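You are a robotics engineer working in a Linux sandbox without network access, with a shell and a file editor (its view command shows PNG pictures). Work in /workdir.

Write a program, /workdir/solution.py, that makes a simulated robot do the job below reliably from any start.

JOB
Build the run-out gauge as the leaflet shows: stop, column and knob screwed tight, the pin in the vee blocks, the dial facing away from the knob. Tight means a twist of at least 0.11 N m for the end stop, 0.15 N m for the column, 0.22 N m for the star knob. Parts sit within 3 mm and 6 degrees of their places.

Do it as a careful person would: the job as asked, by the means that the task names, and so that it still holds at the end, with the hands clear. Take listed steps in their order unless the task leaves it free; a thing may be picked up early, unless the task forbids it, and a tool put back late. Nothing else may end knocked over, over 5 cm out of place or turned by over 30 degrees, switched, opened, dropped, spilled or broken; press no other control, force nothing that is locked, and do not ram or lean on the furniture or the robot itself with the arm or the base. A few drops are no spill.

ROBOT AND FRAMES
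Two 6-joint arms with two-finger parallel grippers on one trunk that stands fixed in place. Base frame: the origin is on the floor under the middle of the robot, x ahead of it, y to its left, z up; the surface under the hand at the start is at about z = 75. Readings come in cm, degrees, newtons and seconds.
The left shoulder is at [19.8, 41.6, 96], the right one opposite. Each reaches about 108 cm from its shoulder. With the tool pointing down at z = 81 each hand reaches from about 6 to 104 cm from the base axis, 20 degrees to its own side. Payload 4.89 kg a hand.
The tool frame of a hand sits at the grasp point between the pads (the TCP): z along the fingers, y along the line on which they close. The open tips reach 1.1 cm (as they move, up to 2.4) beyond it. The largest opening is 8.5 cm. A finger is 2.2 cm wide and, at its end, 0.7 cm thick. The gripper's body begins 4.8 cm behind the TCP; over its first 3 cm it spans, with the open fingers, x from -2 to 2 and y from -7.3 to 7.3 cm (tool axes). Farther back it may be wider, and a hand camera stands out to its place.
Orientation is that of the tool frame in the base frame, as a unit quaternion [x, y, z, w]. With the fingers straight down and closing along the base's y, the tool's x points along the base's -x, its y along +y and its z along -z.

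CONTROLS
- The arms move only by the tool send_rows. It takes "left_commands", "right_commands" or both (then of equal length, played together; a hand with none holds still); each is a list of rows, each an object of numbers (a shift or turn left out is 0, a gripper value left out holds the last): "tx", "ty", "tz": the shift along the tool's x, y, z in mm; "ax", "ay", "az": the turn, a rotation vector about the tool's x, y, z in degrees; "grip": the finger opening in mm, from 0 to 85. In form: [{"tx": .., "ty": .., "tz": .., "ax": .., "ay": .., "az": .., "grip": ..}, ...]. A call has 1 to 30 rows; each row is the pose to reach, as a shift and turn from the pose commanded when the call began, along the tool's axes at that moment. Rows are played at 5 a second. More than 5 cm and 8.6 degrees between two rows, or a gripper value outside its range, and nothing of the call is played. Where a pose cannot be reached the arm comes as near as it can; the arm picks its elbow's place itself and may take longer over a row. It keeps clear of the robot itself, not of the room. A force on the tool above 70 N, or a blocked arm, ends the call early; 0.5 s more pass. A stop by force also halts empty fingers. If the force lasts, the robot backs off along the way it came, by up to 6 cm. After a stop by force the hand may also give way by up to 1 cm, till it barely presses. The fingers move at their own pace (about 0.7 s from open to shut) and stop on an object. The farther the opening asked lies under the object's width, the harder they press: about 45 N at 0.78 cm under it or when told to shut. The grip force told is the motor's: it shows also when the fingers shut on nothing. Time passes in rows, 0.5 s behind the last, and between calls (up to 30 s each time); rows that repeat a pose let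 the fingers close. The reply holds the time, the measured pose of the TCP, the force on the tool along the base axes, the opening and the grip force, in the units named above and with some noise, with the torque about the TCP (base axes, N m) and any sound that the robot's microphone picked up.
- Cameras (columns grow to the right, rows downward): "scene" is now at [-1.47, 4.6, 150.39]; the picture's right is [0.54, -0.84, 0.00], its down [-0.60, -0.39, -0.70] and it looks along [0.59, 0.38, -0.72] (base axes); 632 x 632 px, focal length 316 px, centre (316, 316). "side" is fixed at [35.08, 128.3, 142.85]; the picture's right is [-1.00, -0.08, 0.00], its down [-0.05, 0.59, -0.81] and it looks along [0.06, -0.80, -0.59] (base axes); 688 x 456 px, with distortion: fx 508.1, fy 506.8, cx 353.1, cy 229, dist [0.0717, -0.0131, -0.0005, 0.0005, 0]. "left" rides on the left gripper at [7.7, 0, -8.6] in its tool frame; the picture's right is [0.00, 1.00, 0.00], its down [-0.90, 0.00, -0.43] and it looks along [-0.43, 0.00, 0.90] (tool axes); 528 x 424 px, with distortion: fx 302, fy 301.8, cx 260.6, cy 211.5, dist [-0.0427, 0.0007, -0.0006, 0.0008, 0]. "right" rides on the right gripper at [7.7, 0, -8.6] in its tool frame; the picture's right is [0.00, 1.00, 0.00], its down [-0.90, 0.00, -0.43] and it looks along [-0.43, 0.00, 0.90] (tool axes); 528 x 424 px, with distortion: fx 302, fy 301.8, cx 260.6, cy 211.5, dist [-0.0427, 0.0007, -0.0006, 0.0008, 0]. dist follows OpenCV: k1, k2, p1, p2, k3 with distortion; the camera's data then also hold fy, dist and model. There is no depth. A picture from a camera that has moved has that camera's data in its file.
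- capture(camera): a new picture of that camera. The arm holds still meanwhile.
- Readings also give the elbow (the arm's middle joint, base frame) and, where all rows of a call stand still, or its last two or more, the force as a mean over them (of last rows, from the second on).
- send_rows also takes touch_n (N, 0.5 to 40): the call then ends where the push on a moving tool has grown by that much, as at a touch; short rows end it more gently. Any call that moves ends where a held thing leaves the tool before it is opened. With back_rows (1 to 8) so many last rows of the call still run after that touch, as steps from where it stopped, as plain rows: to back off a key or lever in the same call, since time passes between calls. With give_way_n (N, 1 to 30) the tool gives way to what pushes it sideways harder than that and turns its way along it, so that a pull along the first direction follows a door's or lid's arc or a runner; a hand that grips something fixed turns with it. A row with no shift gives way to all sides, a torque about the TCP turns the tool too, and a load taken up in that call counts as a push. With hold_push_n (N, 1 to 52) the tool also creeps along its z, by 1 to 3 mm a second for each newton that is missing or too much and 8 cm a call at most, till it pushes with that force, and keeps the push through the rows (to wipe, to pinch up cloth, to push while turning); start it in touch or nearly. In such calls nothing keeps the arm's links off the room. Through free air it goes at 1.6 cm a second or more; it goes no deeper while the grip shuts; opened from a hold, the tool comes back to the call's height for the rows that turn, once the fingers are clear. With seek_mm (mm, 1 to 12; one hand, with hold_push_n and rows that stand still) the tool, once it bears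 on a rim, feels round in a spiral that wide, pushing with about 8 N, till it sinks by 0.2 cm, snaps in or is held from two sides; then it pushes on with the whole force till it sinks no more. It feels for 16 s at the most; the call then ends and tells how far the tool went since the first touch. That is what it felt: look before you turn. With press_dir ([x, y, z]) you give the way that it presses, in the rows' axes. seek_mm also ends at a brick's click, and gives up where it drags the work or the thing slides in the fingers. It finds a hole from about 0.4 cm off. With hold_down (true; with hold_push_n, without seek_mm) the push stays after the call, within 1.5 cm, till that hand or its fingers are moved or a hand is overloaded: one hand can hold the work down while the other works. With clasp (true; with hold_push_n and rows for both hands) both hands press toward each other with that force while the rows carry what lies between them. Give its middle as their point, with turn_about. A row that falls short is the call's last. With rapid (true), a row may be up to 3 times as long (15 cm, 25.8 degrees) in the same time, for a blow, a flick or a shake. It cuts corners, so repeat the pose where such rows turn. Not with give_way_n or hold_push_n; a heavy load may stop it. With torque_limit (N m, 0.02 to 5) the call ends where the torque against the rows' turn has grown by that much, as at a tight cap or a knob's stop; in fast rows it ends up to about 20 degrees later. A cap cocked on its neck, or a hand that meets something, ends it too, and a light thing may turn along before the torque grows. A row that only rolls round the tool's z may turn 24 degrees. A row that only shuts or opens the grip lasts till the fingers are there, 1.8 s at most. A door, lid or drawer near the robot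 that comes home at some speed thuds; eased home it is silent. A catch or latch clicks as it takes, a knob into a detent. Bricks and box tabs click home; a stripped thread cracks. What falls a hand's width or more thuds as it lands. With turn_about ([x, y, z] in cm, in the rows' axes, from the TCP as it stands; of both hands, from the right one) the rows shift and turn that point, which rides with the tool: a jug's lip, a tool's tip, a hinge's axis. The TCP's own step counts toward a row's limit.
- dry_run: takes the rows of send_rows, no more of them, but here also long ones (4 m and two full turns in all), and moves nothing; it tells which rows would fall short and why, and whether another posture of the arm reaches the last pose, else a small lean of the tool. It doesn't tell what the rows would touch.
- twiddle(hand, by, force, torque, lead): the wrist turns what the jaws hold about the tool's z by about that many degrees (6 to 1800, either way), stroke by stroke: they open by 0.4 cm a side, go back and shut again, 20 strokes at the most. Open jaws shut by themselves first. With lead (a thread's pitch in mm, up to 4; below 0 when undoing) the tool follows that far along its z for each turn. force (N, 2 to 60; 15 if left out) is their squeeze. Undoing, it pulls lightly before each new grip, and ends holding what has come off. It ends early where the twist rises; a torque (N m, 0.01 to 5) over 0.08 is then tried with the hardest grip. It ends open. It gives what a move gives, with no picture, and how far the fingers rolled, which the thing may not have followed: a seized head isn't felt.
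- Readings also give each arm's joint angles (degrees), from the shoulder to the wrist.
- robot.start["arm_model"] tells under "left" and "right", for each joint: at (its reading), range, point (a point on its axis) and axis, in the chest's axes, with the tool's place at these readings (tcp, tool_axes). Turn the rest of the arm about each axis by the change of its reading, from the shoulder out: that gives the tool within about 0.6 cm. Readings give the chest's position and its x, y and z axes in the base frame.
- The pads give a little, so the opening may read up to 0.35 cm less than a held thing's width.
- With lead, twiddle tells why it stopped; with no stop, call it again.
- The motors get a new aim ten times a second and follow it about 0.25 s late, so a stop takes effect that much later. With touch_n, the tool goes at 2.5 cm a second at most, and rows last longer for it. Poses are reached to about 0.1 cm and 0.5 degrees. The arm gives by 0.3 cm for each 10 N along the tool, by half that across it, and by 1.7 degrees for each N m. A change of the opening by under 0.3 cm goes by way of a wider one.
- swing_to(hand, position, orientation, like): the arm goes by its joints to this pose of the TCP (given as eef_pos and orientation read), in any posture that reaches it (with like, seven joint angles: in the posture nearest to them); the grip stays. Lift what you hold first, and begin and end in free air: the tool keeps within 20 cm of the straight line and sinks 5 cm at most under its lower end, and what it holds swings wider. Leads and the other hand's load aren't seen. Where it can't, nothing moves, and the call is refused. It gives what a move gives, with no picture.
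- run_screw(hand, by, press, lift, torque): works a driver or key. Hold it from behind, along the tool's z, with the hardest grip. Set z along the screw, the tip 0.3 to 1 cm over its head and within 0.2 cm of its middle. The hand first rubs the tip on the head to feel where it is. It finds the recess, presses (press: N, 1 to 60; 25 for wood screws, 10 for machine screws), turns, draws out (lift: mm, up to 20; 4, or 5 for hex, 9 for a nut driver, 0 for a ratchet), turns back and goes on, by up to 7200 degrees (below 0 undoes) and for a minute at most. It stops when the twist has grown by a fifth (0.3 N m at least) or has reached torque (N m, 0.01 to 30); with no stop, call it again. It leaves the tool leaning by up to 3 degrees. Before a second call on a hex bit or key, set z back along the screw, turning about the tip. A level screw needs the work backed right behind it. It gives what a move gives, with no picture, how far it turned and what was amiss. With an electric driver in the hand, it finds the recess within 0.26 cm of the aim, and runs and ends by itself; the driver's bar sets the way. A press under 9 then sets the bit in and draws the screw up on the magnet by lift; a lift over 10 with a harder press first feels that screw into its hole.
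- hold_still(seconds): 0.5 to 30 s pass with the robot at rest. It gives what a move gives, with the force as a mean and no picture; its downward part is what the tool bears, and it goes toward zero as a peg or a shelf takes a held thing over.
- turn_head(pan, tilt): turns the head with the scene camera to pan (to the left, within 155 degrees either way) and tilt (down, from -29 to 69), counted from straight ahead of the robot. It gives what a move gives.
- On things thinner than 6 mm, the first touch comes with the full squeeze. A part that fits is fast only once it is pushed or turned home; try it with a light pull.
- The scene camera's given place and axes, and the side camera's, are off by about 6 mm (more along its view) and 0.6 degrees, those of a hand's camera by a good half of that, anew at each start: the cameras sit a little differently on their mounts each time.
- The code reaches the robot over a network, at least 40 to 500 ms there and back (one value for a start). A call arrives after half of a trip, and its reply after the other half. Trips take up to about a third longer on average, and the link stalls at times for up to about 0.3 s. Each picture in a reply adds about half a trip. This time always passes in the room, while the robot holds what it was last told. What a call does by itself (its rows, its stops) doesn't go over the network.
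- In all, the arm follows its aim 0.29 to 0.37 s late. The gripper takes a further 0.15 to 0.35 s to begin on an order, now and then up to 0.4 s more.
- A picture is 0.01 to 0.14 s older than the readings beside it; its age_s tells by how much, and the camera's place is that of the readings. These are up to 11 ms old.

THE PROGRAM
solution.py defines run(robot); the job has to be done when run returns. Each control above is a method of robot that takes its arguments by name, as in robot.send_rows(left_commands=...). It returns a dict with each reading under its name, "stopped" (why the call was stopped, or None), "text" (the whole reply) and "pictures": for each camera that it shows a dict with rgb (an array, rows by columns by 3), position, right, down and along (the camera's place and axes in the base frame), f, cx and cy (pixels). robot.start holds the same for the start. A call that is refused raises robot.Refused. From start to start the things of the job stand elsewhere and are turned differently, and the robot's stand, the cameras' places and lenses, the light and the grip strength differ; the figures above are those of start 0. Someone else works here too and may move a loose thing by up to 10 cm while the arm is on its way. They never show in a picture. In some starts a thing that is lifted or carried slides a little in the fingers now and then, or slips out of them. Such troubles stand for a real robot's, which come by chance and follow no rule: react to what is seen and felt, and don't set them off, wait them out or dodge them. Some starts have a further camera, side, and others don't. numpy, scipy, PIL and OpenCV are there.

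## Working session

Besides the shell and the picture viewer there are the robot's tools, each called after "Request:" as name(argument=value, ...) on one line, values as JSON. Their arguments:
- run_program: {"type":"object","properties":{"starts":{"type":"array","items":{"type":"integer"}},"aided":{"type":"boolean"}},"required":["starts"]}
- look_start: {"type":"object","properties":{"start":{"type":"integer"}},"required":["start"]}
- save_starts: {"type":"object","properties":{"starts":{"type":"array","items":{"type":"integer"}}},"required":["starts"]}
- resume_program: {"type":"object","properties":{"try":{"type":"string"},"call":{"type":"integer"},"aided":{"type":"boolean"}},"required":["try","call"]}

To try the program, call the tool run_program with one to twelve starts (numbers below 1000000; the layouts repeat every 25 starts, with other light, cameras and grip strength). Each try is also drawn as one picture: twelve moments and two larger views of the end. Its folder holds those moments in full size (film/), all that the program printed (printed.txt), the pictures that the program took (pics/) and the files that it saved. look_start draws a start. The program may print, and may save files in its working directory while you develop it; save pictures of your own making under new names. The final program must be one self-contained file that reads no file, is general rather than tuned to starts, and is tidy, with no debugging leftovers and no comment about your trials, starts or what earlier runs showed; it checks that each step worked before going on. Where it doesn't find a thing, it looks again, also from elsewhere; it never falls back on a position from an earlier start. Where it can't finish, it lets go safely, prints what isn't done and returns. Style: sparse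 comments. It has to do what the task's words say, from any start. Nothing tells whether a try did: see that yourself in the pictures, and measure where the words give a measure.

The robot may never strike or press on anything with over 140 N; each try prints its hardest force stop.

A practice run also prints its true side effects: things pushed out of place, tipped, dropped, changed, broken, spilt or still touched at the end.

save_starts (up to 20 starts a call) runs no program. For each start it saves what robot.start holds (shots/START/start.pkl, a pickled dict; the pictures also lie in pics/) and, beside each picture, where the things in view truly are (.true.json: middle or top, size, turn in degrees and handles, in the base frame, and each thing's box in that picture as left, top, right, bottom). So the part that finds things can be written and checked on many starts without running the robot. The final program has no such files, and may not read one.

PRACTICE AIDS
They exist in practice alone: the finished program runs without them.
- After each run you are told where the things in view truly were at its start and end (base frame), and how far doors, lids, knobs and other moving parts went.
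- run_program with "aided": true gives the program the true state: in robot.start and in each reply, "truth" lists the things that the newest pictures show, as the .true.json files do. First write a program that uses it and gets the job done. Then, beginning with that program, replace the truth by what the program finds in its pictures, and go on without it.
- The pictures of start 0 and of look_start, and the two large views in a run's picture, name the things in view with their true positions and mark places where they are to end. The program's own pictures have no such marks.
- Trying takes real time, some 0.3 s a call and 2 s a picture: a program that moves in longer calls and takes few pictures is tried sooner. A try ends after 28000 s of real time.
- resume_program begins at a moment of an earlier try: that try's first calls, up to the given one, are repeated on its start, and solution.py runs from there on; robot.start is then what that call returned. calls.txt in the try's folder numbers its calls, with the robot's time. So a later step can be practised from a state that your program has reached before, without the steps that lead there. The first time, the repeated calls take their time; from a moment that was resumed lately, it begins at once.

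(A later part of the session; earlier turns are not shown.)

```bash
cd /workdir && cat src/p5*.py src/p6*.py
```

```text
# ---------------------------------------------------------------- moving about the table and looking at it

PARKED = frame((-4, -88, TABLE + 39), pointing_down(-100))
BACK_WALL = np.mgrid[-60:61:4, 17:18, 0:60:4].reshape(3, -1).T
WORK_AREA = np.mgrid[-46:32:1.5, -48:0:1.5, 0:1].reshape(3, -1).T
HEADROOM = 10.3


class Bench:
    def __init__(self, robot):
        self.rig = Rig(robot)
        self.hands = [Hand(self.rig, side) for side in SIDES]
        self.base = Thing('base', BASE, 'green')
        self.holder = Thing('parts holder', HOLDER, 'wood')
        self.leaflet = Thing('leaflet', LEAFLET, 'print')
        self.parts = kit()

    def part(self, name):
        return next(part for part in self.parts if part.name == name)

    def known(self, *without):
        things = [self.base, self.holder, self.leaflet] + self.parts
        return [t for t in things if t.pose is not None and t not in without]

    def loose(self):
        held = [hand.part for hand in self.hands]
        return [part for part in self.parts if not part.fitted and part not in held]

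    def cloud(self, *without):
        wall = np.zeros((0, 3)) if self.leaflet.pose is None else apply(self.leaflet.pose, BACK_WALL)
        return np.vstack([wall] + [apply(t.pose, t.shape.cloud) for t in self.known(*without)])

    def seat_of(self, part):
        """The part's place, following the hole that takes it."""
        seat = self.base.pose @ part.seat
        if part.mate and part.mate[0].fitted:
            mate, hole = part.mate
            seat = shifted(seat, (apply(mate.pose, hole) - apply(self.base.pose @ mate.seat, hole)) * [1, 1, 0])
        return seat

    def hands_for(self, point):
        """The hands, the one better placed to work at this point first."""
        return sorted(self.hands, key=lambda hand: abs(level_gap(point, hand.root) - 52) + 12 * hand.parked)

    def way(self, hand, goal, opening=None):
        cloud, gap = self.cloud(hand.part), max(hand.gap, opening or 0)
        load = (hand.part.shape, hand.grasp) if hand.part else None
        return route(hand.side, hand.pose, goal, lambda T: clearance(hand.side, T, gap, cloud, load))

    def drive(self, hand, way, opening=None):
        step, turn = (2.4, 6) if hand.part else (4.5, 8)
        stopped = hand.follow([T for stretch in way for T in paced(stretch, step, turn) + [stretch[-1]]], opening)
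        if stopped or distance(hand.pose, way[-1][-1]) > 1.5:
            raise Trouble(stopped or 'the arm fell short')

    def travel(self, hand, goal, opening=None):
        """Takes a hand to a pose, with the other one parked; false where no way leads there."""
        way = self.way(hand, goal, opening)
        if way is None:
            return False
        for other in self.hands:
            if other is not hand:
                self.park(other)
        self.drive(hand, way, opening)
        return True

    def go(self, hand, goal, opening=None):
        if not self.travel(hand, goal, opening):
            raise Trouble(f'no way is clear for the {hand.side} arm')

    def park(self, hand):
        if not hand.parked:
            way = self.way(hand, MIRROR[hand.side] @ PARKED @ MIRROR[hand.side])
            if way is None:
                raise Trouble(f'the {hand.side} arm cannot be parked')
            self.drive(hand, way)
            hand.parked = True

    def park_both(self):
        for hand in self.hands:
            self.park(hand)

    def viewpoints(self, hand, target, dist, yaw=None, elevation=65, lean=0, of=None):
        """Tool poses that show the target, the nearest to the wished-for one first."""
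        yaw = heading(target - hand.root) if yaw is None else yaw
        cloud = self.cloud(hand.part)
        screens = [(t.shape, inv(t.pose)) for t in self.known(hand.part, of) if t.shape.radius > 8]
        options = product(range(-180, 180, 15), range(25, 90, 10), (1, 1.25, 1.6))
        for turn, dip, farther in sorted(options, key=lambda o: abs(o[0]) / 30 + abs(o[1] - elevation) / 12 + 4 * o[2]):
            R = pointing_down(yaw + turn, 90 - LENS_PITCH - dip + lean)
            eye = target - pointing_down(yaw + turn, 90 - dip)[:, 2] * dist * farther
            T = frame(eye - R @ LENS, R)
            if (in_range(joints(hand.side, T)) and gripper(hand.gap if hand.part else OPEN).lowest(T) > TABLE + HEADROOM
                    and not any(shape.hides(apply(to, [target + .3 * Z]), apply(to, eye))[0] for shape, to in screens)
                    and clearance(hand.side, T, OPEN, cloud, hand.part and (hand.part.shape, hand.grasp)) > 2.2):
                yield T

    def look_at(self, hand, target, dist, **wishes):
        for _, T in zip(range(6), self.viewpoints(hand, target, dist, **wishes)):
            if self.travel(hand, T, None if hand.part else OPEN):
                return self.look(hand)
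        return None

    def look(self, hand):
        view = hand.look()
        view.balance(apply(self.leaflet.pose, WORK_AREA), self.known())
        return view

    def sights(self, views, *without):
        return [(view, view.depths(self.known(*without, *self.loose()))) for view in views]


# ---------------------------------------------------------------- finding things

SURVEY = (-30, -39), (0, -41), (28, -39), (28, -16), (0, -20), (-32, -16)
ROUND_THE_BASE = ((0, 0, 65, 38), (-4, 0, 65, 20), (3, -80, 65, 20), (-4, -150, 65, 20), (0, -50, 45, 20),
                  (-2, 0, 80, 20), (0, 50, 45, 20), (3, 90, 65, 20), (-4, 140, 65, 20), (0, 90, 65, 32))
LIKELY, SEEN = .22, .15


def best_of(found):
    return max(found, key=lambda f: f[0], default=(0, None))


class Finder(Bench):
    def __init__(self, robot):
        super().__init__(robot)
        self.edges, self.patch = [], None

    def survey(self):
        """Finds the leaflet, the base, the holder and as many parts as a first round of views shows."""
        for hand in self.hands:
            hand.line(raised(hand.pose, PARKED[2, 3] - hand.pose[2, 3]), 4)
            self.park(hand)
        self.find_leaflet()
        L = self.leaflet.pose
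        hand = self.hands_for(apply(L, [0, -30, 0]))[0]
        views = [self.look_at(hand, apply(L, [x, y, 0]), 38, yaw=heading(L[:3, 1]) - x / 2 * (y > -30), lean=8)
                 for x, y in SURVEY]
        views = [view for view in views if view]
        self.recognise(self.leaflet, views, 8, least=.05)
        self.find_edges(views)
        if not self.hunt(self.base, views):
            raise Trouble('the base was not found')
        all_views = self.calibrate(hand, views)
        self.recognise(self.leaflet, views, 2)
        self.find_holder(all_views)
        self.find_parts(all_views)
        for part in self.parts:
            if part.pose is None:
                self.hunt(part, views)
        self.patch = Delaunay([thing.pose[:2, 3] for thing in self.known()])

    def find_leaflet(self):
        pan, tilt = self.rig.now['head pan, tilt']
        for turn in (0, 25, -25, 50, -50):
            if turn:
                self.rig.call('turn_head', pan=pan + turn, tilt=tilt)
            sights, rest = self.sights([View(self.rig.picture('scene'))]), self.leaflet.rests[0]
            spots = promising(sights, LEAFLET, 'print', rest, disc((62, 15), 70, 1.2))
            poses = [T for _, T in search(sights, LEAFLET, 'print', self.leaflet.headings(rest), spots, 1.2)]
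            poses += [refine(sights, LEAFLET, T, (6, 4, 3, 2), (3, 3, 10, 1.5)) for T in poses]
            score, pose = best_of((rate(sights, LEAFLET, 'print', T)[0], T) for T in poses)
            if score > LIKELY:
                self.leaflet.pose = raised(pose, TABLE - pose[2, 3])
                return
        raise Trouble('the leaflet was not found')

    def find_edges(self, views):
        L, sights = self.leaflet.pose, self.sights(views)
        edges = [table_edge(sights, apply(L, middle), L[:3, :3] @ outward, np.arange(0, 32, .3))
                 for middle, outward in (((0, -38, 0), -Y), ((24, -17, 0), X))]
        self.edges = [edge for edge in edges if edge]

    def calibrate(self, hand, earlier=()):
        """Finds how a hand's camera sits on its mount, and the base's exact pose, from views round the base."""
        B = self.base.pose
        views = [self.look_at(hand, apply(B, [0, y, DECK]), dist, yaw=heading(B[:3, 3] - hand.root) + turn,
                              elevation=elevation, of=self.base) for y, turn, elevation, dist in ROUND_THE_BASE]
        views = [view for view in (*earlier, *views) if view]
        sights = self.sights(views, self.base)

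        def scene(x):
            for view in views:
                view.remount(hand.mount @ nudge(x[4:]))
            return [(view, depths, BASE, B @ slide(*x[:4])) for view, depths in sights]

        x = fit(scene, [1, 1, 3, 1, .4, .4, .4, .5, .5, .5], (12, 8, 6, 4, 3, 2, 2))
        if len(views) < 3 or rate(sights, BASE, 'green', scene(x)[0][3])[0] < LIKELY:
            raise Trouble(f'the {hand.side} camera could not be checked against the base')
        hand.mount, hand.calibrated = hand.mount @ nudge(x[4:]), True
        self.move_base(B @ slide(*x[:4]))
        return views

    def move_base(self, pose):
        for part in self.parts:
            if part.fitted:
                part.pose = pose @ inv(self.base.pose) @ part.pose
        self.base.pose = pose

    def find_holder(self, views=()):
        """The rod stands in the holder and the washer lies on its rib, which tells its ends apart."""
        views = self.hunt(self.holder, views)
        if not views:
            raise Trouble('the parts holder was not found')
        parts = [part for part in self.loose() if part.home is not None]

        def evidence(H):
            self.holder.pose = H
            sights = self.sights(views)
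            poses = [sharpen(sights, part.shape, part.tint, H @ part.home, .4, 0) for part in parts]
            return np.array([rate(sights, part.shape, part.tint, T)[0] for part, T in zip(parts, poses)])

        ends = self.holder.pose, refine(self.sights(views, self.holder), HOLDER, self.holder.pose @ spin(180))
        for part, score in zip(parts, evidence(max(ends, key=lambda H: evidence(H).sum()))):
            if score > SEEN or (part.pose is None and part.last_seen is None):
                part.pose, part.last_seen = self.holder.pose @ part.home, None

    def find_parts(self, views):
        """Each spot goes to the kind of part that explains it best."""
        spots, sights, found = self.table_spots(.5), self.sights(views), []
        spots = spots[spots[:, 2] < TABLE + 1]
        for part in {part.name: part for part in self.parts if part.pose is None}.values():
            near = promising(sights, part.shape, part.tint, part.rests[0], spots)
            found += [(*f, part.name) for f in search(sights, part.shape, part.tint, part.headings(part.rests[0]), near, .5)]
        for score, pose, name in sorted(found, key=lambda f: -f[0] * (.55 if f[2] == 'setting pin' else 1)):
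            part = next((part for part in self.parts if part.name == name and part.pose is None), None)
            if part and score > LIKELY and not self.clashes(part, pose):
                part.pose = pose

    def clashes(self, thing, pose, *without):
        """The things that would be in the way of one at this pose."""
        def overlap(other):
            T = inv(raised(pose, .3)) @ other.pose
            return -min(thing.shape.gap_to(apply(T, other.shape.cloud)), other.shape.gap_to(apply(inv(T), thing.shape.cloud)))

        return [other for other in self.known(thing, *without) if overlap(other) > .2]

    def table_spots(self, step, margin=1.5):
        """Grid points on the table, lifted onto the base, the holder or the leaflet's foot where those lie."""
        spots = apply(self.leaflet.pose, np.mgrid[-58:60:step, -60:14:step, 0:1].reshape(3, -1).T)
        for normal, offset in self.edges:
            spots = spots[spots @ normal < offset - margin]
        for thing, size, height in ((self.leaflet, (21, 9.5), .3), (self.base, (7.5, 8.5), DECK), (self.holder, (8.5, 2.8), 4.6)):
            if thing.pose is not None:
                spots[(abs(apply(inv(thing.pose), spots)[:, :2]) < size).all(1), 2] += height
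        return spots

    def sweep(self, thing, views, spots, step, rests=None):
        """The best score and pose for a thing that rests on one of the spots."""
        sights, found = self.sights(views, thing), []
        for rest in rests or thing.rests[:1]:
            near = promising(sights, thing.shape, thing.tint, rest, spots)
            found += search(sights, thing.shape, thing.tint, thing.headings(rest), near, step, keep=4)
        return best_of(f for f in found if not self.clashes(thing, f[1], *self.loose()))

    def nearby(self, thing, views, radius):
        """The best score and pose, in any heading, close to where a thing is thought to be."""
        step, rests = max(.25, radius / 10), thing.headings(raised(thing.pose, -TABLE))
        rests = rests[-1:] + rests[:2] if thing is self.leaflet else rests
        spots = disc(apply(thing.pose, thing.shape.centre), radius, step)
        found = search(self.sights(views, thing), thing.shape, thing.tint, rests, spots, step, keep=4)
        return best_of(f for f in found if self.base not in self.clashes(thing, f[1]) or self.base in self.clashes(thing, thing.pose))

    def recognise(self, thing, views, radius=1.2, least=SEEN):
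        """Corrects a thing's pose; false if it is not there."""
        pose = self.nearby(thing, views, radius)[1]
        if pose is None or rate(self.sights(views, thing), thing.shape, thing.tint, pose, least_seen=.15)[0] < least:
            return False
        thing.pose = self.endways(thing, pose, views, thing.pose[:3, 2])
        return True

    def confirm(self, part, views, least=SEEN):
        """The exact pose of a part that is thought to be on its seat, or None if it is not there."""
        sights, centre = self.sights(views, part), apply(part.pose, part.shape.centre)
        poses = [about(centre, spin(a)) @ part.pose for a in (range(-30, 31, 6) if part.period in (60, 360) else [0])]
        pose = max(poses, key=lambda T: rate(sights, part.shape, part.tint, T, slack=.15)[0])
        pose = refine(sights, part.shape, pose, sigma=(.1, .1, 5))
        if rate(sights, part.shape, part.tint, pose, least_seen=.15)[0] < (LIKELY if part.shape is DIAL else least):
            return None
        return self.endways(part, pose, views, pose[:3, 2]) if part.shape is DIAL else pose

    def endways(self, thing, pose, views, direction):
        """The pose of a lying cylinder, pointing this way unless its notch shows at the other end."""
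        if thing.notch is None or abs(pose[2, 2]) > .5:
            return pose
        reverse = about(apply(pose, thing.shape.centre), spin(180)) @ pose
        kept, other = sorted((pose, reverse), key=lambda T: -T[:3, 2] @ direction)
        radius = thing.shape.corners[:, 0].max()
        marks = np.array([[view.roughness(T, radius, thing.notch.height) for T in (kept, other)] for view in views])
        here, there = marks[np.isfinite(marks).all(1)].sum(0)
        return other if there > 1.5 * here + thing.notch.faint else kept

    def hunt(self, thing, views=()):
        """Looks for a thing in these views and in new ones. Returns the closer views that confirmed it, if any."""
        rests = thing.rests[:1] if thing.last_seen is None else thing.rests
        origin = apply(self.leaflet.pose, [0, -22, 0]) if thing.last_seen is None else thing.last_seen
        if thing.last_seen is not None and (closer := self.inspect(thing, origin, rests)):
            return closer
        step = 1 if thing.shape.radius > 8 else .5
        spots = self.table_spots(step)
        for view in chain(views, self.roam(origin, views)):
            for _ in range(3):
                score, pose = self.sweep(thing, [view], spots, step, rests)
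                if score < SEEN:
                    break
                centre = apply(pose, thing.shape.centre)
                if closer := self.inspect(thing, centre, rests):
                    return closer
                spots = spots[level_gap(spots, centre) > 3]
        return None

    def recover(self, part):
        """Looks for a part that is not where it was thought to be."""
        if part.home is not None and (part.last_seen is None or level_gap(part.last_seen, self.holder.pose[:3, 3]) < 10):
            self.holder.last_seen = self.holder.pose[:3, 3]
            self.find_holder()
            if part.last_seen is None:
                return True
        return bool(self.hunt(part))

    def inspect(self, thing, point, rests):
        """Looks at a point from two sides; if the thing is there, notes its pose and returns the views."""
        large = thing.shape.radius > 8
        step = 1 if large else .35
        spots, at_seat = self.table_spots(step), not large and level_gap(point, self.seat_of(thing)[:3, 3]) < 4
        point = spots[level_gap(spots, point).argmin()] + Z
        if at_seat:
            point[2] = (point[2] + apply(self.seat_of(thing), thing.shape.centre)[2]) / 2
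        views = [self.look_anyhow(point, 30 if large else 22, turn, lean=3, of=thing) for turn in (40, -40)]
        views = [view for view in views if view]
        found = [self.sweep(thing, views, spots[level_gap(spots, point) < (11 if large else 5)], step, rests)]
        if at_seat:
            found.append(self.over_seat(thing, views))
        score, pose = best_of(found)
        if score < LIKELY:
            return None
        rivals = [part for part in self.clashes(thing, pose) if part in self.loose()]
        if any(part.name == thing.name or self.nearby(part, views, 1)[0] > score for part in rivals):
            return None
        for part in rivals:
            part.pose = None
        thing.pose, thing.last_seen = self.endways(thing, pose, views, pose[:3, 2]), None
        return views

    def over_seat(self, part, views):
        """The best score and pose for a part that is in its place or caught above it."""
        sights, lifts = self.sights(views, part), np.outer(np.arange(0, part.entry + .1, .1), Z)
        found = []
        for T in [self.seat_of(part) @ S for S in part.turns[:24 if part.period else 1]]:
            scores = rate(sights, part.shape, part.tint, T, lifts, .12)
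            found.append((scores.max(), shifted(T, lifts[scores.argmax()])))
        pose = refine(sights, part.shape, best_of(found)[1], sigma=(.1, .1, 5))
        return .8 * rate(sights, part.shape, part.tint, pose)[0], pose

    def roam(self, origin, views):
        """New views of the table, outward from a point, and then again from other sides."""
        spots = self.table_spots(2, 4)
        for turn in (0, 70, -70):
            unseen = ~np.any([np.zeros(len(spots), bool)] + [self.covers(v, spots) for v in views if not turn], axis=0)
            for _ in range(14):
                if not unseen.any():
                    break
                crowd = cKDTree(spots[unseen]).query_ball_point(spots[unseen], 8, return_length=True)
                target = spots[unseen][(level_gap(spots[unseen], origin) - crowd / 8).argmin()]
                unseen &= level_gap(spots, target) > 4
                view = self.look_anyhow(target, 30, turn, lean=6)
                if view:
                    unseen &= ~self.covers(view, spots)
                    yield view

    def covers(self, view, spots):
        """Which spots a view shows large enough, with room round them."""
        depths = view.depths(self.known())
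        shown = [view.shows(spots + .8 * Z + 1.5 * way, depths) for way in (X, Y, -X, -Y)]
        return np.all(shown, axis=0) & (norm(spots - view.eye, axis=1) < 50)

    def look_anyhow(self, target, dist, turn, **wishes):
        for hand in self.hands_for(target):
            view = self.look_at(hand, target, dist, yaw=heading(target - hand.root) + turn, **wishes)
            if view:
                return view
        return None
```

```bash
cd /workdir && cat -n src/p7*.py | head -420
```

```text
     1	
     2	
     3	# ---------------------------------------------------------------- choosing grasps
     4	
     5	Plan = namedtuple('Plan', 'hand grip pick target')
     6	SPARE, SLACKEN, STAND_OFF = 1.4, 1.0, 7.0
     7	
     8	
     9	def grasps(part, grips):
    10	    """Each way to take a part where it lies, as (cost, grip, tool pose)."""
    11	    for grip in grips:
    12	        point = apply(part.pose, grip.point)
    13	        depth = min(grip.depth, point[2] - min(part.shape.lowest(part.pose), point[2] - .4) - .12)
    14	        for axis, tilt in product(grip.axes @ part.pose[:3, :3].T, (0, -15, 15, -30, 30, -45, 45, -60, 60)):
    15	            if abs(axis[2]) < .2:
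    16	                z = rot(axis, tilt) @ unit(axis * axis[2] - Z)
    17	                x = np.cross(axis, z)
    18	                # A leaning finger goes in corner first.
    19	                inset = depth / (abs(x[2]) + abs(z[2]))
    20	                aside = np.sign(x[2]) * (1.1 - inset) * (tilt != 0)
    21	                T = frame(point + aside * x + (inset - tip_reach(grip.width)) * z, np.c_[x, axis, z])
    22	                yield grip.cost + 1.5 * (tilt != 0) + 1.5 * (x[2] < -.1), grip, T
    23	
    24	
    25	def stand_off(part, tool):
    26	    """Where the hand looks from, with its fingertips over the part's top."""
    27	    top = apply(part.pose, part.shape.corners)[:, 2].max()
    28	    return raised(backed(tool, STAND_OFF), max(0, top + 4.5 - backed(tool, STAND_OFF)[2, 3]))
    29	
    30	
    31	def crowding(room):
    32	    return np.inf if room < .05 else 3 * max(0, 1 - room) ** 2
    33	
    34	
    35	class Planner(Finder):
    36	    def seats(self, part):
    37	        seat = self.seat_of(part)
    38	        return [(turn_between(S, np.eye(4)) / 90 if part.shape is DIAL else 0, seat @ S) for S in part.turns]
    39	
    40	    def stopovers(self, part, rests):
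    41	        """Free places on the table, within easy reach of the hand that works on the base, as (cost, pose)."""
    42	        spots = self.table_spots(2.5, 8)
    43	        spots = spots[(self.patch.find_simplex(spots[:, :2]) >= 0) & (spots[:, 2] == TABLE)]
    44	        builder = min(self.hands, key=lambda hand: abs(level_gap(self.base.pose[:3, 3], hand.root) - 55))
    45	        room = cKDTree(self.cloud(part)[:, :2]).query(spots[:, :2])[0] - part.shape.radius
    46	        costs = (4 * ramp(room, 7, 2) + ramp(abs(level_gap(spots, builder.root) - 58), 12, 42) * 12
    47	                 + level_gap(spots, part.pose[:3, 3]) / 25 + np.where(room < 1.5, np.inf, 0))
    48	        chosen = []
    49	        for k in costs.argsort():
    50	            if len(chosen) < 6 and np.isfinite(costs[k]) and all(level_gap(spots[k], spots[j]) > 6 for j in chosen):
    51	                chosen.append(k)
    52	        return [(costs[k], shifted(T, spots[k] - apply(T, part.shape.centre) * [1, 1, 0]))
    53	                for k in chosen for rest in rests for T in (spin(a) @ rest for a in range(0, 360, 30))]
    54	
    55	    def plan(self, part, targets, entry):
    56	        """The handiest way to take a part to one of the (cost, pose) targets, or None."""
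    57	        others, own = self.cloud(part), apply(part.pose, part.shape.cloud)
    58	        everything = np.r_[others, own]
    59	        options = []
    60	        for hand, (cost, grip, pick) in product(self.hands, list(grasps(part, part.grips))):
    61	            cost += strain(hand.side, pick) + 2 * hand.parked + 2 * (not hand.calibrated)
    62	            if np.isfinite(cost):
    63	                options.append((cost + turn_between(hand.pose, pick) / 100, hand, grip, pick))
    64	        best, plan = np.inf, None
    65	        for cost, hand, grip, pick in sorted(options, key=lambda o: o[0]):
    66	            if cost > best:
    67	                break
    68	            opening, start = grip.width + SPARE, stand_off(part, pick)
    69	            cost += crowding(min(clearance(hand.side, T, opening, others) for T in straight(start, pick, 2.5) + [start]))
    70	            if cost >= best or gripper(opening).gap_to(apply(inv(pick), own)) < .1:
    71	                continue
    72	            grasp = inv(pick) @ part.pose
    73	            extra, target = self.placing(hand, pick, grip, grasp, targets, entry, others, best - cost)
    74	            if cost + extra < best and (distance(hand.pose, start) < 2 or self.way(hand, start, opening)):
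    75	                best, plan = cost + extra, Plan(hand, grip, pick, target)
    76	        return plan
    77	
    78	    def placing(self, hand, pick, grip, grasp, targets, entry, cloud, budget=np.inf):
    79	        """The cost and pose of the best target for a part held this way."""
    80	        roll, to_tool, options = joints(hand.side, pick)[5], inv(grasp), []
    81	        for cost, target in targets:
    82	            tool = target @ to_tool
    83	            if tool[2, 2] < -.45 and np.isfinite(cost := cost + strain(hand.side, tool)):
    84	                options.append((cost + abs(joints(hand.side, tool)[5] - roll) / 200, target, tool))
    85	        best = np.inf, None
    86	        for cost, target, tool in sorted(options, key=lambda o: o[0]):
    87	            if cost > min(best[0], budget):
    88	                break
    89	            poses = raised(tool, .3), raised(tool, entry + 2.5), backed(tool, STAND_OFF / 2), backed(tool, STAND_OFF)
    90	            cost += crowding(min(clearance(hand.side, T, grip.width + SLACKEN, cloud) for T in poses))
    91	            if cost < best[0]:
    92	                best = cost, target
    93	        return best
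    94	
    95	    def choose(self, part):
    96	        """A plan, and whether it ends at the seat; if not, it ends where the part is easier to take."""
    97	        plan = self.plan(part, self.seats(part), part.entry)
    98	        if plan:
    99	            return plan, True
   100	        for rest in part.rests[:2]:
   101	            plan = self.plan(part, self.stopovers(part, [rest]), 0)
   102	            if plan:
   103	                return plan, False
   104	        raise OutOfReach('it cannot be reached')
   105	
   106	    def plan_stroke(self, part, grip, strokes):
   107	        """The handiest plan for moving a part without lifting it. strokes(pick) lists (cost, motions) for a grasp."""
   108	        others, own, options = self.cloud(part), apply(part.pose, part.shape.cloud), []
   109	        opening = grip.width + SPARE
   110	        for hand, (cost, _, pick) in product(self.hands, list(grasps(part, [grip]))):
   111	            if np.isinf(strain(hand.side, pick)) or gripper(opening).gap_to(apply(inv(pick), own)) < .1:
   112	                continue
   113	            cost += 2 * hand.parked + turn_between(hand.pose, pick) / 100
   114	            for extra, moves in strokes(pick):
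   115	                poses = [move @ pick for move in moves]
   116	                extra += max(strain(hand.side, T) for T in poses)
   117	                if np.isfinite(extra) and (abs(np.diff([joints(hand.side, T)[5] for T in poses])) < 90).all():
   118	                    poses += [stand_off(part, pick), backed(pick, 2.5), stand_off(part, poses[-1])]
   119	                    extra += crowding(min(clearance(hand.side, T, opening, others) for T in poses))
   120	                    options.append((cost + extra, Plan(hand, grip, pick, moves[-1] @ part.pose), moves))
   121	        for cost, plan, moves in sorted(options, key=lambda o: o[0]):
   122	            start = stand_off(part, plan.pick)
   123	            if np.isfinite(cost) and (distance(plan.hand.pose, start) < 2 or self.way(plan.hand, start, opening)):
   124	                return plan, moves
   125	        raise Trouble('there is no room to work on it')
   126	
   127	
   128	# ---------------------------------------------------------------- building
   129	
   130	class Fitter(Planner):
   131	    def build(self):
   132	        self.survey()
   133	        for _ in range(len(self.parts) + 8):
   134	            part = next((part for part in self.parts if not part.fitted), None)
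   135	            # The arm closes the way to all that lies under it.
   136	            if (part is None or part.shape is ARM) and not self.review():
   137	                continue
   138	            if part is None:
   139	                return
   140	            self.fit_part(part)
   141	
   142	    def review(self):
   143	        """Looks at the gauge from all sides. A part that is not as it should be counts as not fitted."""
   144	        centre = apply(self.base.pose, [0, -1, 6])
   145	        hand = next(hand for hand in self.hands_for(centre) if hand.calibrated)
   146	        views = [self.look_at(hand, centre, 24, yaw=heading(centre - hand.root) + turn, elevation=45, lean=8, of=self.base)
   147	                 for turn in (-90, -30, 30, 90)]
   148	        views = [view for view in views if view]
   149	        self.move_base(refine(self.sights(views, self.base), BASE, self.base.pose))
   150	        faulty = []
   151	        for part in self.parts:
   152	            if part.fitted and exposure(self.sights(views, part), part.shape, part.pose) > .4:
   153	                pose = self.confirm(part, views, SEEN / 2)
   154	                if pose is None:
   155	                    part.last_seen = part.pose[:3, 3]
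   156	                elif part.shape in (ARM, DIAL):
   157	                    part.pose = pose
   158	                if pose is None or (part.shape is DIAL and self.dial_error(part)[2] > 1.3):
   159	                    faulty.append(part)
   160	        for part in faulty:
   161	            print(f'The {part.name} needs another go.')
   162	            part.fitted = False
   163	        return not faulty
   164	
   165	    def fit_part(self, part):
   166	        for _ in range(10):
   167	            try:
   168	                if (part.pose is None or part.last_seen is not None) and not self.recover(part):
   169	                    break
   170	                if not self.on_seat(part):
   171	                    self.bring(part)
   172	                if self.on_seat(part):
   173	                    self.finish(part)
   174	                    part.fitted = True
   175	                    print(f'The {part.name} is in place.')
   176	                    return
   177	            except Trouble as trouble:
   178	                print(f'With the {part.name}: {trouble}.')
   179	                self.let_go()
   180	        raise Trouble(f'the {part.name} could not be ' + ('fitted' if part.pose is not None and part.last_seen is None else 'found'))
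   181	
   182	    def on_seat(self, part):
   183	        """Whether a part is in its place, but for being screwed down or turned."""
   184	        seat, centre = self.seat_of(part), part.shape.centre
   185	        offset = apply(part.pose, centre) - apply(seat, centre)
   186	        tolerance = 16 if part.shape in (PIN, DIAL) else 10 if len(part.turns) > 2 else 4
   187	        return (norm(offset[:2]) < .3 and abs(offset[2]) < .3 + (part.thread.start if part.thread else 0)
   188	                and min(turn_between(part.pose, seat @ S) for S in part.turns) < tolerance)
   189	
   190	    def bring(self, part):
   191	        try:
   192	            plan, to_seat = self.pick(part)
   193	        except OutOfReach:
   194	            if part.shape is not DIAL:
   195	                raise
   196	            return self.ease_out(part)
   197	        hand = plan.hand
   198	        if not to_seat:
   199	            return self.set_down(hand, plan.target)
   200	        self.insert(hand, inv(self.seat_of(part)) @ plan.target)
   201	        part.pose = self.settled(part, hand.pose @ hand.grasp)
   202	        if not (part.thread and self.on_axis(hand, part)):
   203	            self.release(hand, part.pose)
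   204	
   205	    def settled(self, part, pose):
   206	        """How a part that has gone into its place at this pose comes to rest."""
   207	        seat = self.seat_of(part)
   208	        rest = min((seat @ S for S in part.turns), key=lambda T: turn_between(T, pose))
   209	        return raised(rest, part.thread.start if part.thread else 0)
   210	
   211	    def approach(self, part, choose):
   212	        """Brings a hand over a part and looks at it, till the plan holds for what is seen."""
   213	        seen = False
   214	        for _ in range(6):
   215	            plan, *rest = choose(part)
   216	            hand, start = plan.hand, stand_off(part, plan.pick)
   217	            if not hand.calibrated:
   218	                self.calibrate(hand)
   219	            if seen and distance(hand.pose, start) < 1.5 and turn_between(hand.pose, start) < 20:
   220	                hand.follow(straight(hand.pose, start, 1.5), plan.grip.width + SPARE)
   221	                return plan, *rest
   222	            self.go(hand, start, plan.grip.width + SPARE)
   223	            views = [self.look(hand)]
   224	            if self.on_seat(part):
   225	                pose = self.confirm(part, views)
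   226	                seen, part.pose = pose is not None, part.pose if pose is None else pose
   227	            else:
   228	                seen = self.recognise(part, views)
   229	            if not seen:
   230	                part.last_seen = part.pose[:3, 3]
   231	                raise Trouble('it is no longer where it was')
   232	        raise Trouble('no grasp could be settled on')
   233	
   234	    def reach(self, part, plan):
   235	        hand = plan.hand
   236	        if hand.line(backed(plan.pick, .5), .5, touch_n=8):
   237	            hand.line(stand_off(part, plan.pick))
   238	            raise Trouble('the fingers met something')
   239	        hand.settle(plan.pick, .06)
   240	
   241	    def take(self, part, plan):
   242	        hand = plan.hand
   243	        self.reach(part, plan)
   244	        hand.set_opening(0)
   245	        if not hand.holds(plan.grip):
   246	            hand.set_opening(plan.grip.width + SPARE + .6)
   247	            hand.line(stand_off(part, plan.pick))
   248	            raise Trouble('the grasp failed')
   249	        grasp = inv(hand.pose) @ part.pose
   250	        hand.part, hand.grip, hand.grasp = part, plan.grip, shifted(grasp, -apply(grasp, plan.grip.point) * Y)
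   251	
   252	    def pick(self, part):
   253	        plan, to_seat = self.approach(part, self.choose)
   254	        self.take(part, plan)
   255	        cloud, start = self.cloud(part), plan.hand.pose
   256	        lifts = [raised(start, h) for h in np.arange(2, 9, .5) if in_range(joints(plan.hand.side, raised(start, h)))]
   257	        clear = [T for T in lifts if part.shape.gap_to(apply(inv(T @ plan.hand.grasp), cloud)) > 1.5]
   258	        stopped = plan.hand.line(clear[0] if clear else lifts[-1], .6)
   259	        if stopped:
   260	            raise Trouble(stopped)
   261	        return plan, to_seat
   262	
   263	    def check_load(self, hand, view):
   264	        """Measures how the part sits in the fingers now: it may have sagged, and the round dial may have rolled."""
   265	        part, tool = hand.part, view.tool
   266	        if not hand.holds(hand.grip):
   267	            raise Trouble('it is no longer held right')
   268	        sights, point, down = self.sights([view], part), hand.grip.point, -tool[2, :3]
   269	
   270	        def score(grasp):
   271	            return rate(sights, part.shape, part.tint, tool @ grasp)[0]
   272	
   273	        def fitted(start):
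   274	            def slid(x):
   275	                return about(apply(start, point), nudge([x[0], 0, x[1], 0, x[2], 0])) @ start
   276	
   277	            return slid(fit(lambda x: [(*sights[0], part.shape, tool @ slid(x))], [.04, .1, 1], (5, 3, 2, 2)))
   278	
   279	        def adopt(grasps, gain):
   280	            best = max(grasps, key=lambda G: score(G) - .05 * distance(G, hand.grasp))
   281	            if score(best) > score(hand.grasp) + gain:
   282	                hand.grasp = best
   283	
   284	        if part.shape is DIAL and hand.grip.width > 4:
   285	            adopt([hand.grasp @ about(point, spin(a)) for a in range(360)], .03)
   286	        adopt([fitted(shifted(hand.grasp, sag * down * [1, 0, 1])) for sag in (0, .3, .6, 1)], .12)
   287	
   288	    def check_base(self, hand, view):
   289	        """Whether the base is still where it was; if not, it is found anew."""
   290	        sights = self.sights([view], self.base)
   291	        if exposure(sights, BASE, self.base.pose) < .3:
   292	            return True
   293	        pose = refine(sights, BASE, self.base.pose, sigma=(.3, .3, 2))
   294	        score, new_score = (rate(sights, BASE, 'green', T, least_seen=.05)[0] for T in (self.base.pose, pose))
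   295	        if new_score > score + .08:
   296	            self.move_base(pose)
   297	        if max(score, new_score) > SEEN:
   298	            return True
   299	        centre = self.base.pose[:3, 3]
   300	        views = [self.look_at(hand, centre, 32, yaw=heading(centre - hand.root) + turn, lean=14, of=self.base)
   301	                 for turn in (35, -35)]
   302	        views = [view for view in views if view]
   303	        sights = [(view, view.depths([self.leaflet, self.holder])) for view in views]
   304	        score, pose = best_of(search(sights, BASE, 'green', self.base.headings(np.eye(4)), disc(centre, 12, .5), .5, 4))
   305	        if score < SEEN:
   306	            raise Trouble('the base was not found again')
   307	        self.move_base(pose)
   308	        return False
   309	
   310	    def insert(self, hand, turn):
   311	        """Lowers the held part into its place, feeling for the way in where it catches."""
   312	        part = hand.part
   313	        rest, allowed = (part.thread.start, .3) if part.thread else (0, .45)
   314	
   315	        def goal():
   316	            return raised(self.seat_of(part) @ turn @ inv(hand.grasp), rest)
   317	
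   318	        for _ in range(3):
   319	            self.go(hand, raised(goal(), part.entry - rest + 2.3))
   320	            view = self.look(hand)
   321	            self.check_load(hand, view)
   322	            if not self.check_base(hand, view):
   323	                continue
   324	            if part.mate:
   325	                mate = part.mate[0]
   326	                mate.pose = refine(self.sights([view], mate), mate.shape, mate.pose, sigma=(.05, .05, 1))
   327	            hand.settle(raised(goal(), part.entry - rest + .4))
   328	            for _ in range(4):
   329	                self.lower(hand, raised(goal(), -.35))
   330	                before = hand.pose[2, 3] - goal()[2, 3]
   331	                if before < (.2 if part.thread else allowed):
   332	                    return
   333	                hand.send([{}] * 3, hold_push_n=8, seek_mm=4, press_dir=(-hand.pose[2, :3]).tolist())
   334	                short = hand.pose[2, 3] - goal()[2, 3]
   335	                if short < .2 or short > before - .15:
   336	                    break
   337	            if short < allowed:
   338	                return
   339	            stopped = hand.line(raised(hand.pose, part.entry - rest - short + 1), .4)
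   340	            if stopped:
   341	                raise Trouble(stopped)
   342	        raise Trouble('it would not go in')
   343	
   344	    def lower(self, hand, goal):
   345	        """Goes straight down to the goal's height, or till something bears."""
   346	        hand.line(raised(hand.pose, min(goal[2, 3] - hand.pose[2, 3], 0)), .13, touch_n=3.5)
   347	        if not hand.holds(hand.grip):
   348	            raise Trouble('it is no longer held right')
   349	
   350	    def set_down(self, hand, target):
   351	        self.go(hand, raised(target @ inv(hand.grasp), 2))
   352	        self.check_load(hand, self.look(hand))
   353	        hand.settle(raised(target @ inv(hand.grasp), .6), .1)
   354	        self.lower(hand, raised(target @ inv(hand.grasp), -1))
   355	        self.release(hand, target)
   356	
   357	    def release(self, hand, target):
   358	        """Opens the fingers, backs off and looks whether the part has stayed."""
   359	        part = hand.part
   360	        part.pose = shifted(target, (hand.pose @ hand.grasp - target)[:3, 3] * [1, 1, 0])
   361	        hand.set_opening(hand.grip.width + SLACKEN)
   362	        hand.part = None
   363	        self.withdraw(hand, part)
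   364	
   365	    def withdraw(self, hand, part):
   366	        hand.follow(straight(hand.pose, backed(hand.pose, 2), .5) + straight(backed(hand.pose, 2), stand_off(part, hand.pose), 1.5))
   367	        views = [self.look(hand)]
   368	        if not (self.confirm(part, views) is not None if self.on_seat(part) else self.recognise(part, views, .5)):
   369	            part.last_seen = part.pose[:3, 3]
   370	            raise Trouble('it did not stay where it was put')
   371	
   372	    def finish(self, part):
   373	        if part.thread:
   374	            self.screw(part)
   375	        if part.shape is DIAL:
   376	            self.face_dial(part)
   377	
   378	    def on_axis(self, hand, part):
   379	        return (angle_between(hand.pose[:3, 2], -Z) < 1.5
   380	                and level_gap(hand.pose[:3, 3], self.seat_of(part)[:3, 3]) < .15)
   381	
   382	    def screw(self, part):
   383	        """Turns a part down till the wrist feels the twist. A weak grip slips first, so the last goes ask less."""
   384	        hand = next((hand for hand in self.hands if hand.part is part), None) or self.grip_from_above(part)
   385	        thread, seat = part.thread, self.seat_of(part)
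   386	        hand.part, part.pose = None, raised(seat, thread.start / 2)
   387	        goes = int(thread.start * 10 / thread.lead / 2.9) + 1
   388	        for torque in [1.6 * thread.needed] * goes + [1.25 * thread.needed] * 2:
   389	            stopped = self.rig.call('twiddle', hand=hand.side, by=1800, lead=thread.lead, torque=torque)['stopped']
   390	            if stopped:
   391	                break
   392	        tight = 'rose to the torque' in (stopped or '')
   393	        part.pose = seat if tight else part.pose
   394	        hand.set_opening(hand.grip.width + SPARE)
   395	        self.withdraw(hand, part)
   396	        if not tight:
   397	            raise Trouble(stopped or 'it did not get tight')
   398	
   399	    def grip_from_above(self, part):
   400	        def upright(part):
   401	            part.pose = shifted(part.pose, (self.seat_of(part) - part.pose)[:3, 3] * [1, 1, 0])
   402	            return self.plan_stroke(part, part.grips[0], lambda pick: [(0, [np.eye(4)])] if pick[2, 2] < -.99 else [])
   403	
   404	        plan = self.approach(part, upright)[0]
   405	        self.take(part, plan)
   406	        return plan.hand
   407	
   408	    def ease_out(self, dial):
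   409	        """Pinches the plunger of a dial that lies hemmed in, and drags it into the open."""
   410	        def pulls(pick):
   411	            way = pick[:3, 2] * [-1, -1, 0]
   412	            return [(0, [frame(k * unit(way)) for k in range(9)])] if norm(way) > .2 else []
   413	
   414	        plan, moves = self.approach(dial, lambda dial: self.plan_stroke(dial, PLUNGER, pulls))
   415	        hand = plan.hand
   416	        self.reach(dial, plan)
   417	        hand.set_opening(0)
   418	        hand.line(moves[-1] @ hand.pose, .4, touch_n=10)
   419	        hand.set_opening(PLUNGER.width + SPARE + 1)
   420	        hand.line(stand_off(dial, hand.pose))
```

```bash
cd /workdir && cat -n src/p7*.py | tail -n +421; cat dev/debug.py
```

```text
   421	        dial.last_seen = plan.target[:3, 3]
   422	
   423	    def dial_error(self, dial):
   424	        """The turn and the shift that would put the dial right, and how large they are against what is let pass."""
   425	        seat = self.base.pose @ dial.seat
   426	        turn = wrap(heading(seat[:3, 2]) - heading(dial.pose[:3, 2]))
   427	        shift = (apply(seat, DIAL.centre) - apply(dial.pose, DIAL.centre)) * [1, 1, 0]
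   428	        return turn, shift, max(abs(turn) / 2.5, norm(shift) / .14)
   429	
   430	    def face_dial(self, dial):
   431	        """Turns the dial in its bush, held by its face and back, till it faces away from the knob over the pin."""
   432	        def strokes(_):
   433	            (turn, shift, _), stem = self.dial_error(dial), apply(dial.pose, DIAL.centre)
   434	            return [(2 / share, [shifted(about(stem, spin(k * turn)), k * shift) for k in np.linspace(0, share, 9)])
   435	                    for share in (1, .5, .25)]
   436	
   437	        for _ in range(6):
   438	            if self.dial_error(dial)[2] < 1:
   439	                return
   440	            plan, moves = self.approach(dial, lambda dial: self.plan_stroke(dial, dial.grips[2], strokes))
   441	            self.take(dial, plan)
   442	            hand = plan.hand
   443	            poses = [move @ hand.pose for move in moves]
   444	            stopped = hand.follow(paced(poses, 1, 4))
   445	            if stopped:
   446	                raise Trouble(stopped)
   447	            hand.settle(shifted(poses[-1], (plan.target - poses[-1] @ hand.grasp)[:3, 3] * [1, 1, 0]), .05)
   448	            self.release(hand, plan.target)
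   449	        raise Trouble('it does not face away from the knob')
   450	
   451	    def let_go(self):
   452	        """Leaves both hands empty, setting down what they still hold."""
   453	        for hand in self.hands:
   454	            part = hand.part
   455	            if part and hand.gap > .35:
   456	                try:
   457	                    part.pose = hand.pose @ hand.grasp
   458	                    _, target = self.placing(hand, hand.pose, hand.grip, hand.grasp, self.stopovers(part, part.rests), 0, self.cloud(part))
   459	                    if target is not None:
   460	                        self.set_down(hand, target)
   461	                except Trouble as trouble:
   462	                    print(f'Setting down the {part.name}: {trouble}.')
   463	            if hand.part:
   464	                if hand.gap > .3:
   465	                    hand.line(raised(hand.pose, TABLE - hand.pose[2, 3]), .2, touch_n=4)
   466	                    hand.set_opening(hand.gap + SPARE)
   467	                hand.part, part.pose, part.last_seen = None, None, hand.pose[:3, 3]
   468	                hand.line(backed(hand.pose, STAND_OFF))
   469	
   470	
   471	def run(robot):
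   472	    fitter = Fitter(robot)
   473	    for step in (fitter.build, fitter.let_go, fitter.park_both):
   474	        try:
   475	            step()
   476	        except Trouble as trouble:
   477	            print(f'Stopped: {trouble}.')
   478	    left = [part.name for part in fitter.parts if not part.fitted]
   479	    print('Not done: ' + ', '.join(left) if left else 'The gauge is built.')
# ---- development logging
import pickle, time, traceback
np.set_printoptions(suppress=True, precision=2, linewidth=200)
_log = open('log.txt', 'w'); _S = {'n': 0, 'rig': None, 'f': None, 'calls': 0, 'cpu': time.process_time()}
def log(*a):
    t = _S['rig'].now.get('t', 0) if _S['rig'] else 0
    print('%4d %6.0f' % (_S['calls'], t), *a, file=_log, flush=True)
def _p(T):
    return None if T is None else '(%.2f %.2f %.2f y%.1f t%.1f)' % (*T[:3, 3], heading(T[:3, 0]), angle_between(T[:3, 2], Z))
def _wrap(cls, name, before=None, after=None):
    old = getattr(cls, name)
    def new(self, *a, **k):
        c = before(self, *a, **k) if before else None
        r = old(self, *a, **k)
        if after: after(self, c, r, *a, **k)
        return r
    setattr(cls, name, new)
def _truth(name, near):
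    L = [t for t in _S.get('truth', []) if t['name'].endswith(name)]
    if not L or near is None: return ''
    t = min(L, key=lambda t: norm(np.subtract(t['centre'], near)))
    return 'TRUE c%s z%s y%.0f t%.0f d%s' % (t['centre'], t['foot_top_z'], t['yaw'], t['tilt'], near - t['centre'])
def _call(self, c, r, control, **k):
    _S['rig'] = self; _S['calls'] += 1
    if control == 'capture': _S['truth'] = r.get('truth', [])
    opts = {a: (np.round(b, 2).tolist() if a == 'press_dir' else b) for a, b in k.items() if 'commands' not in a}
    if r.get('stopped') or control == 'twiddle' or any(a in k for a in ('touch_n', 'seek_mm', 'torque_limit', 'hold_push_n')):
        s = k.get('hand') or ('left' if 'left_commands' in k else 'right')
        log('   ', control, opts, '|', (r.get('stopped') or '').split('; the comm')[0].replace('the force on the tool changed by as much as was asked', 'TOUCH').replace(' hand)', ')').replace('stopped in ', ''), '| pos', r[s + '_eef_pos'], 'F', r[s + '_ft_force'], 'M', r[s + '_moment'], 'gap', r[s + '_finger_gap'])
        if control == 'twiddle' or 'seek_mm' in k: log('      TEXT', ' '.join(l for l in r['text'].split('\n') if not l.startswith(('left_', 'right_', 'chest', 'head', 't:', 'truth', 'stopped', 'left joints', 'right joints')))[:300])
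    elif 'sound' in r.get('text', '').lower() or 'thud' in r.get('text', '').lower():
        log('    SOUND', [l for l in r['text'].split('\n') if 'ound' in l or 'thud' in l][:2])
_wrap(Rig, 'call', None, _call)
def _look(self, c, v, hand):
    _S['n'] += 1; v.n = _S['n']
    pic = dict(v.picture); pic['rgb'] = cv2.imencode('.png', pic['rgb'])[1]
    pickle.dump((pic, v.tool, v.gap, hand.mount, [(t.name, t.pose, getattr(t, 'fitted', 0)) for t in [self.base, self.holder, self.leaflet] + self.parts],
                 _S.get('truth'), v.table, hand.side, hand.part and hand.part.name, self.edges), open('v%03d.pkl' % v.n, 'wb'))
    log('  view', v.n, hand.side, _p(v.tool))
_wrap(Bench, 'look', None, _look)
def _near(self, c, r, thing, views, radius):
    sc, T = r
    log('  nearby', thing.name, 'r', radius, 'score %.2f %.2f' % (sc, 0 if T is None else rate(self.sights(views, thing), thing.shape, thing.tint, T, least_seen=.15)[0]), _p(c), '->', _p(T), _truth(thing.name, None if T is None else apply(T, thing.shape.centre)))
_wrap(Finder, 'nearby', lambda s, t, *a: t.pose, _near)
_wrap(Finder, 'sweep', None, lambda s, c, r, thing, views, *a: log('  sweep', thing.name, [getattr(v, 'n', 0) for v in views], '%.2f' % r[0], _p(r[1])))
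_wrap(Finder, 'over_seat', None, lambda s, c, r, thing, views: log('  over_seat', thing.name, '%.2f' % r[0], _p(r[1])))
_wrap(Finder, 'inspect', None, lambda s, c, r, thing, point, rests: log('  inspect', thing.name, point, bool(r), _p(thing.pose)))
_wrap(Fitter, 'check_base', None, lambda s, c, r, hand, view: log('  base score %.2f' % rate(s.sights([view], s.base), BASE, 'green', s.base.pose, least_seen=.05)[0], 'exposure %.2f' % exposure(s.sights([view], s.base), BASE, s.base.pose), r))
_wrap(Finder, 'calibrate', None, lambda s, c, r, hand, *a: log('CAL', hand.side, len(r), hand.mount[:3, 3], rotvec(hand.mount[:3, :3]), _p(s.base.pose)))
_wrap(Finder, 'survey', None, lambda s, c, r: [log('FOUND', t.name, _p(t.pose)) for t in [s.base, s.holder, s.leaflet] + s.parts])
_wrap(Finder, 'move_base', lambda s, T: log('  base', _p(s.base.pose), '->', _p(T)))
_wrap(Fitter, 'fit_part', lambda s, p: log('==== PART', p.name, _p(p.pose), 'seat', _p(s.seat_of(p)), 'cpu %.0f' % (time.process_time() - _S['cpu'])))
def _choose(s, c, r, part):
    pl = r[0]
    log('  plan', pl.hand.side, 'grip', [g is pl.grip for g in part.grips].index(True), 'tilt %.0f' % angle_between(pl.pick[:3, 2], -Z), _p(pl.pick), 'seat' if r[1] else 'STOPOVER', _p(pl.target))
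_wrap(Planner, 'choose', None, _choose)
_wrap(Fitter, 'take', None, lambda s, c, r, part, plan: log('  took', part.name, 'gap %.2f' % plan.hand.gap, 'F', plan.hand.reading('ft_force'), 'grip', plan.hand.reading('gripper_force')))
def _load(s, c, r, hand, view, *a):
    d = inv(c) @ hand.grasp
    log('  load', apply(hand.grasp, hand.grip.point) - apply(c, hand.grip.point), 'turn %.1f' % turn_between(c, hand.grasp), 'gap %.2f' % hand.gap,
        'score %.2f' % rate(s.sights([view], hand.part), hand.part.shape, hand.part.tint, view.tool @ hand.grasp)[0],
        _truth(hand.part.name, apply(view.tool @ hand.grasp, hand.part.shape.centre)))
_wrap(Fitter, 'check_load', lambda s, h, *a: h.grasp, _load)
_wrap(Fitter, 'lower', None, lambda s, c, r, hand, goal: log('  lowered', _p(hand.pose @ hand.grasp), 'over goal %.2f' % (hand.pose[2, 3] - goal[2, 3])))
_wrap(Fitter, 'insert', None, lambda s, c, r, hand, turn: log('  inserted', _p(hand.pose @ hand.grasp), 'seat', _p(s.seat_of(hand.part))))
def _conf(s, c, r, part, views, *a):
    log('  confirm', part.name, [v.n for v in views], 'score %.2f' % (rate(s.sights(views, part), part.shape, part.tint, part.pose if r is None else r, least_seen=.15)[0]), _p(part.pose), '->', _p(r), _truth(part.name, apply(part.pose if r is None else r, part.shape.centre)))
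_wrap(Finder, 'confirm', None, _conf)
_wrap(Planner, 'plan_stroke', None, lambda s, c, r, part, *a: log('  stroke', r[0].hand.side, 'tilt %.0f' % angle_between(r[0].pick[:3, 2], -Z), _p(r[0].pick), '->', _p(r[0].target)))
_wrap(Fitter, 'review', lambda s: log('==== REVIEW'), lambda s, c, r: log('  review', r, s.dial_error(s.parts[-1]) if s.parts[-1].pose is not None else ''))
_print = print
def print(*a, **k):
    if 'file' in k or 'ot done' in a[0] or 'is built' in a[0]: _print(*a, **k)
    if 'file' not in k: log('>>>', *a)
_run = run
def run(robot):
    try: _run(robot)
    except Exception:
        log(traceback.format_exc()); _print('EXCEPTION', traceback.format_exc()[-200:])
    log('END cpu %.0f' % (time.process_time() - _S['cpu']))
```

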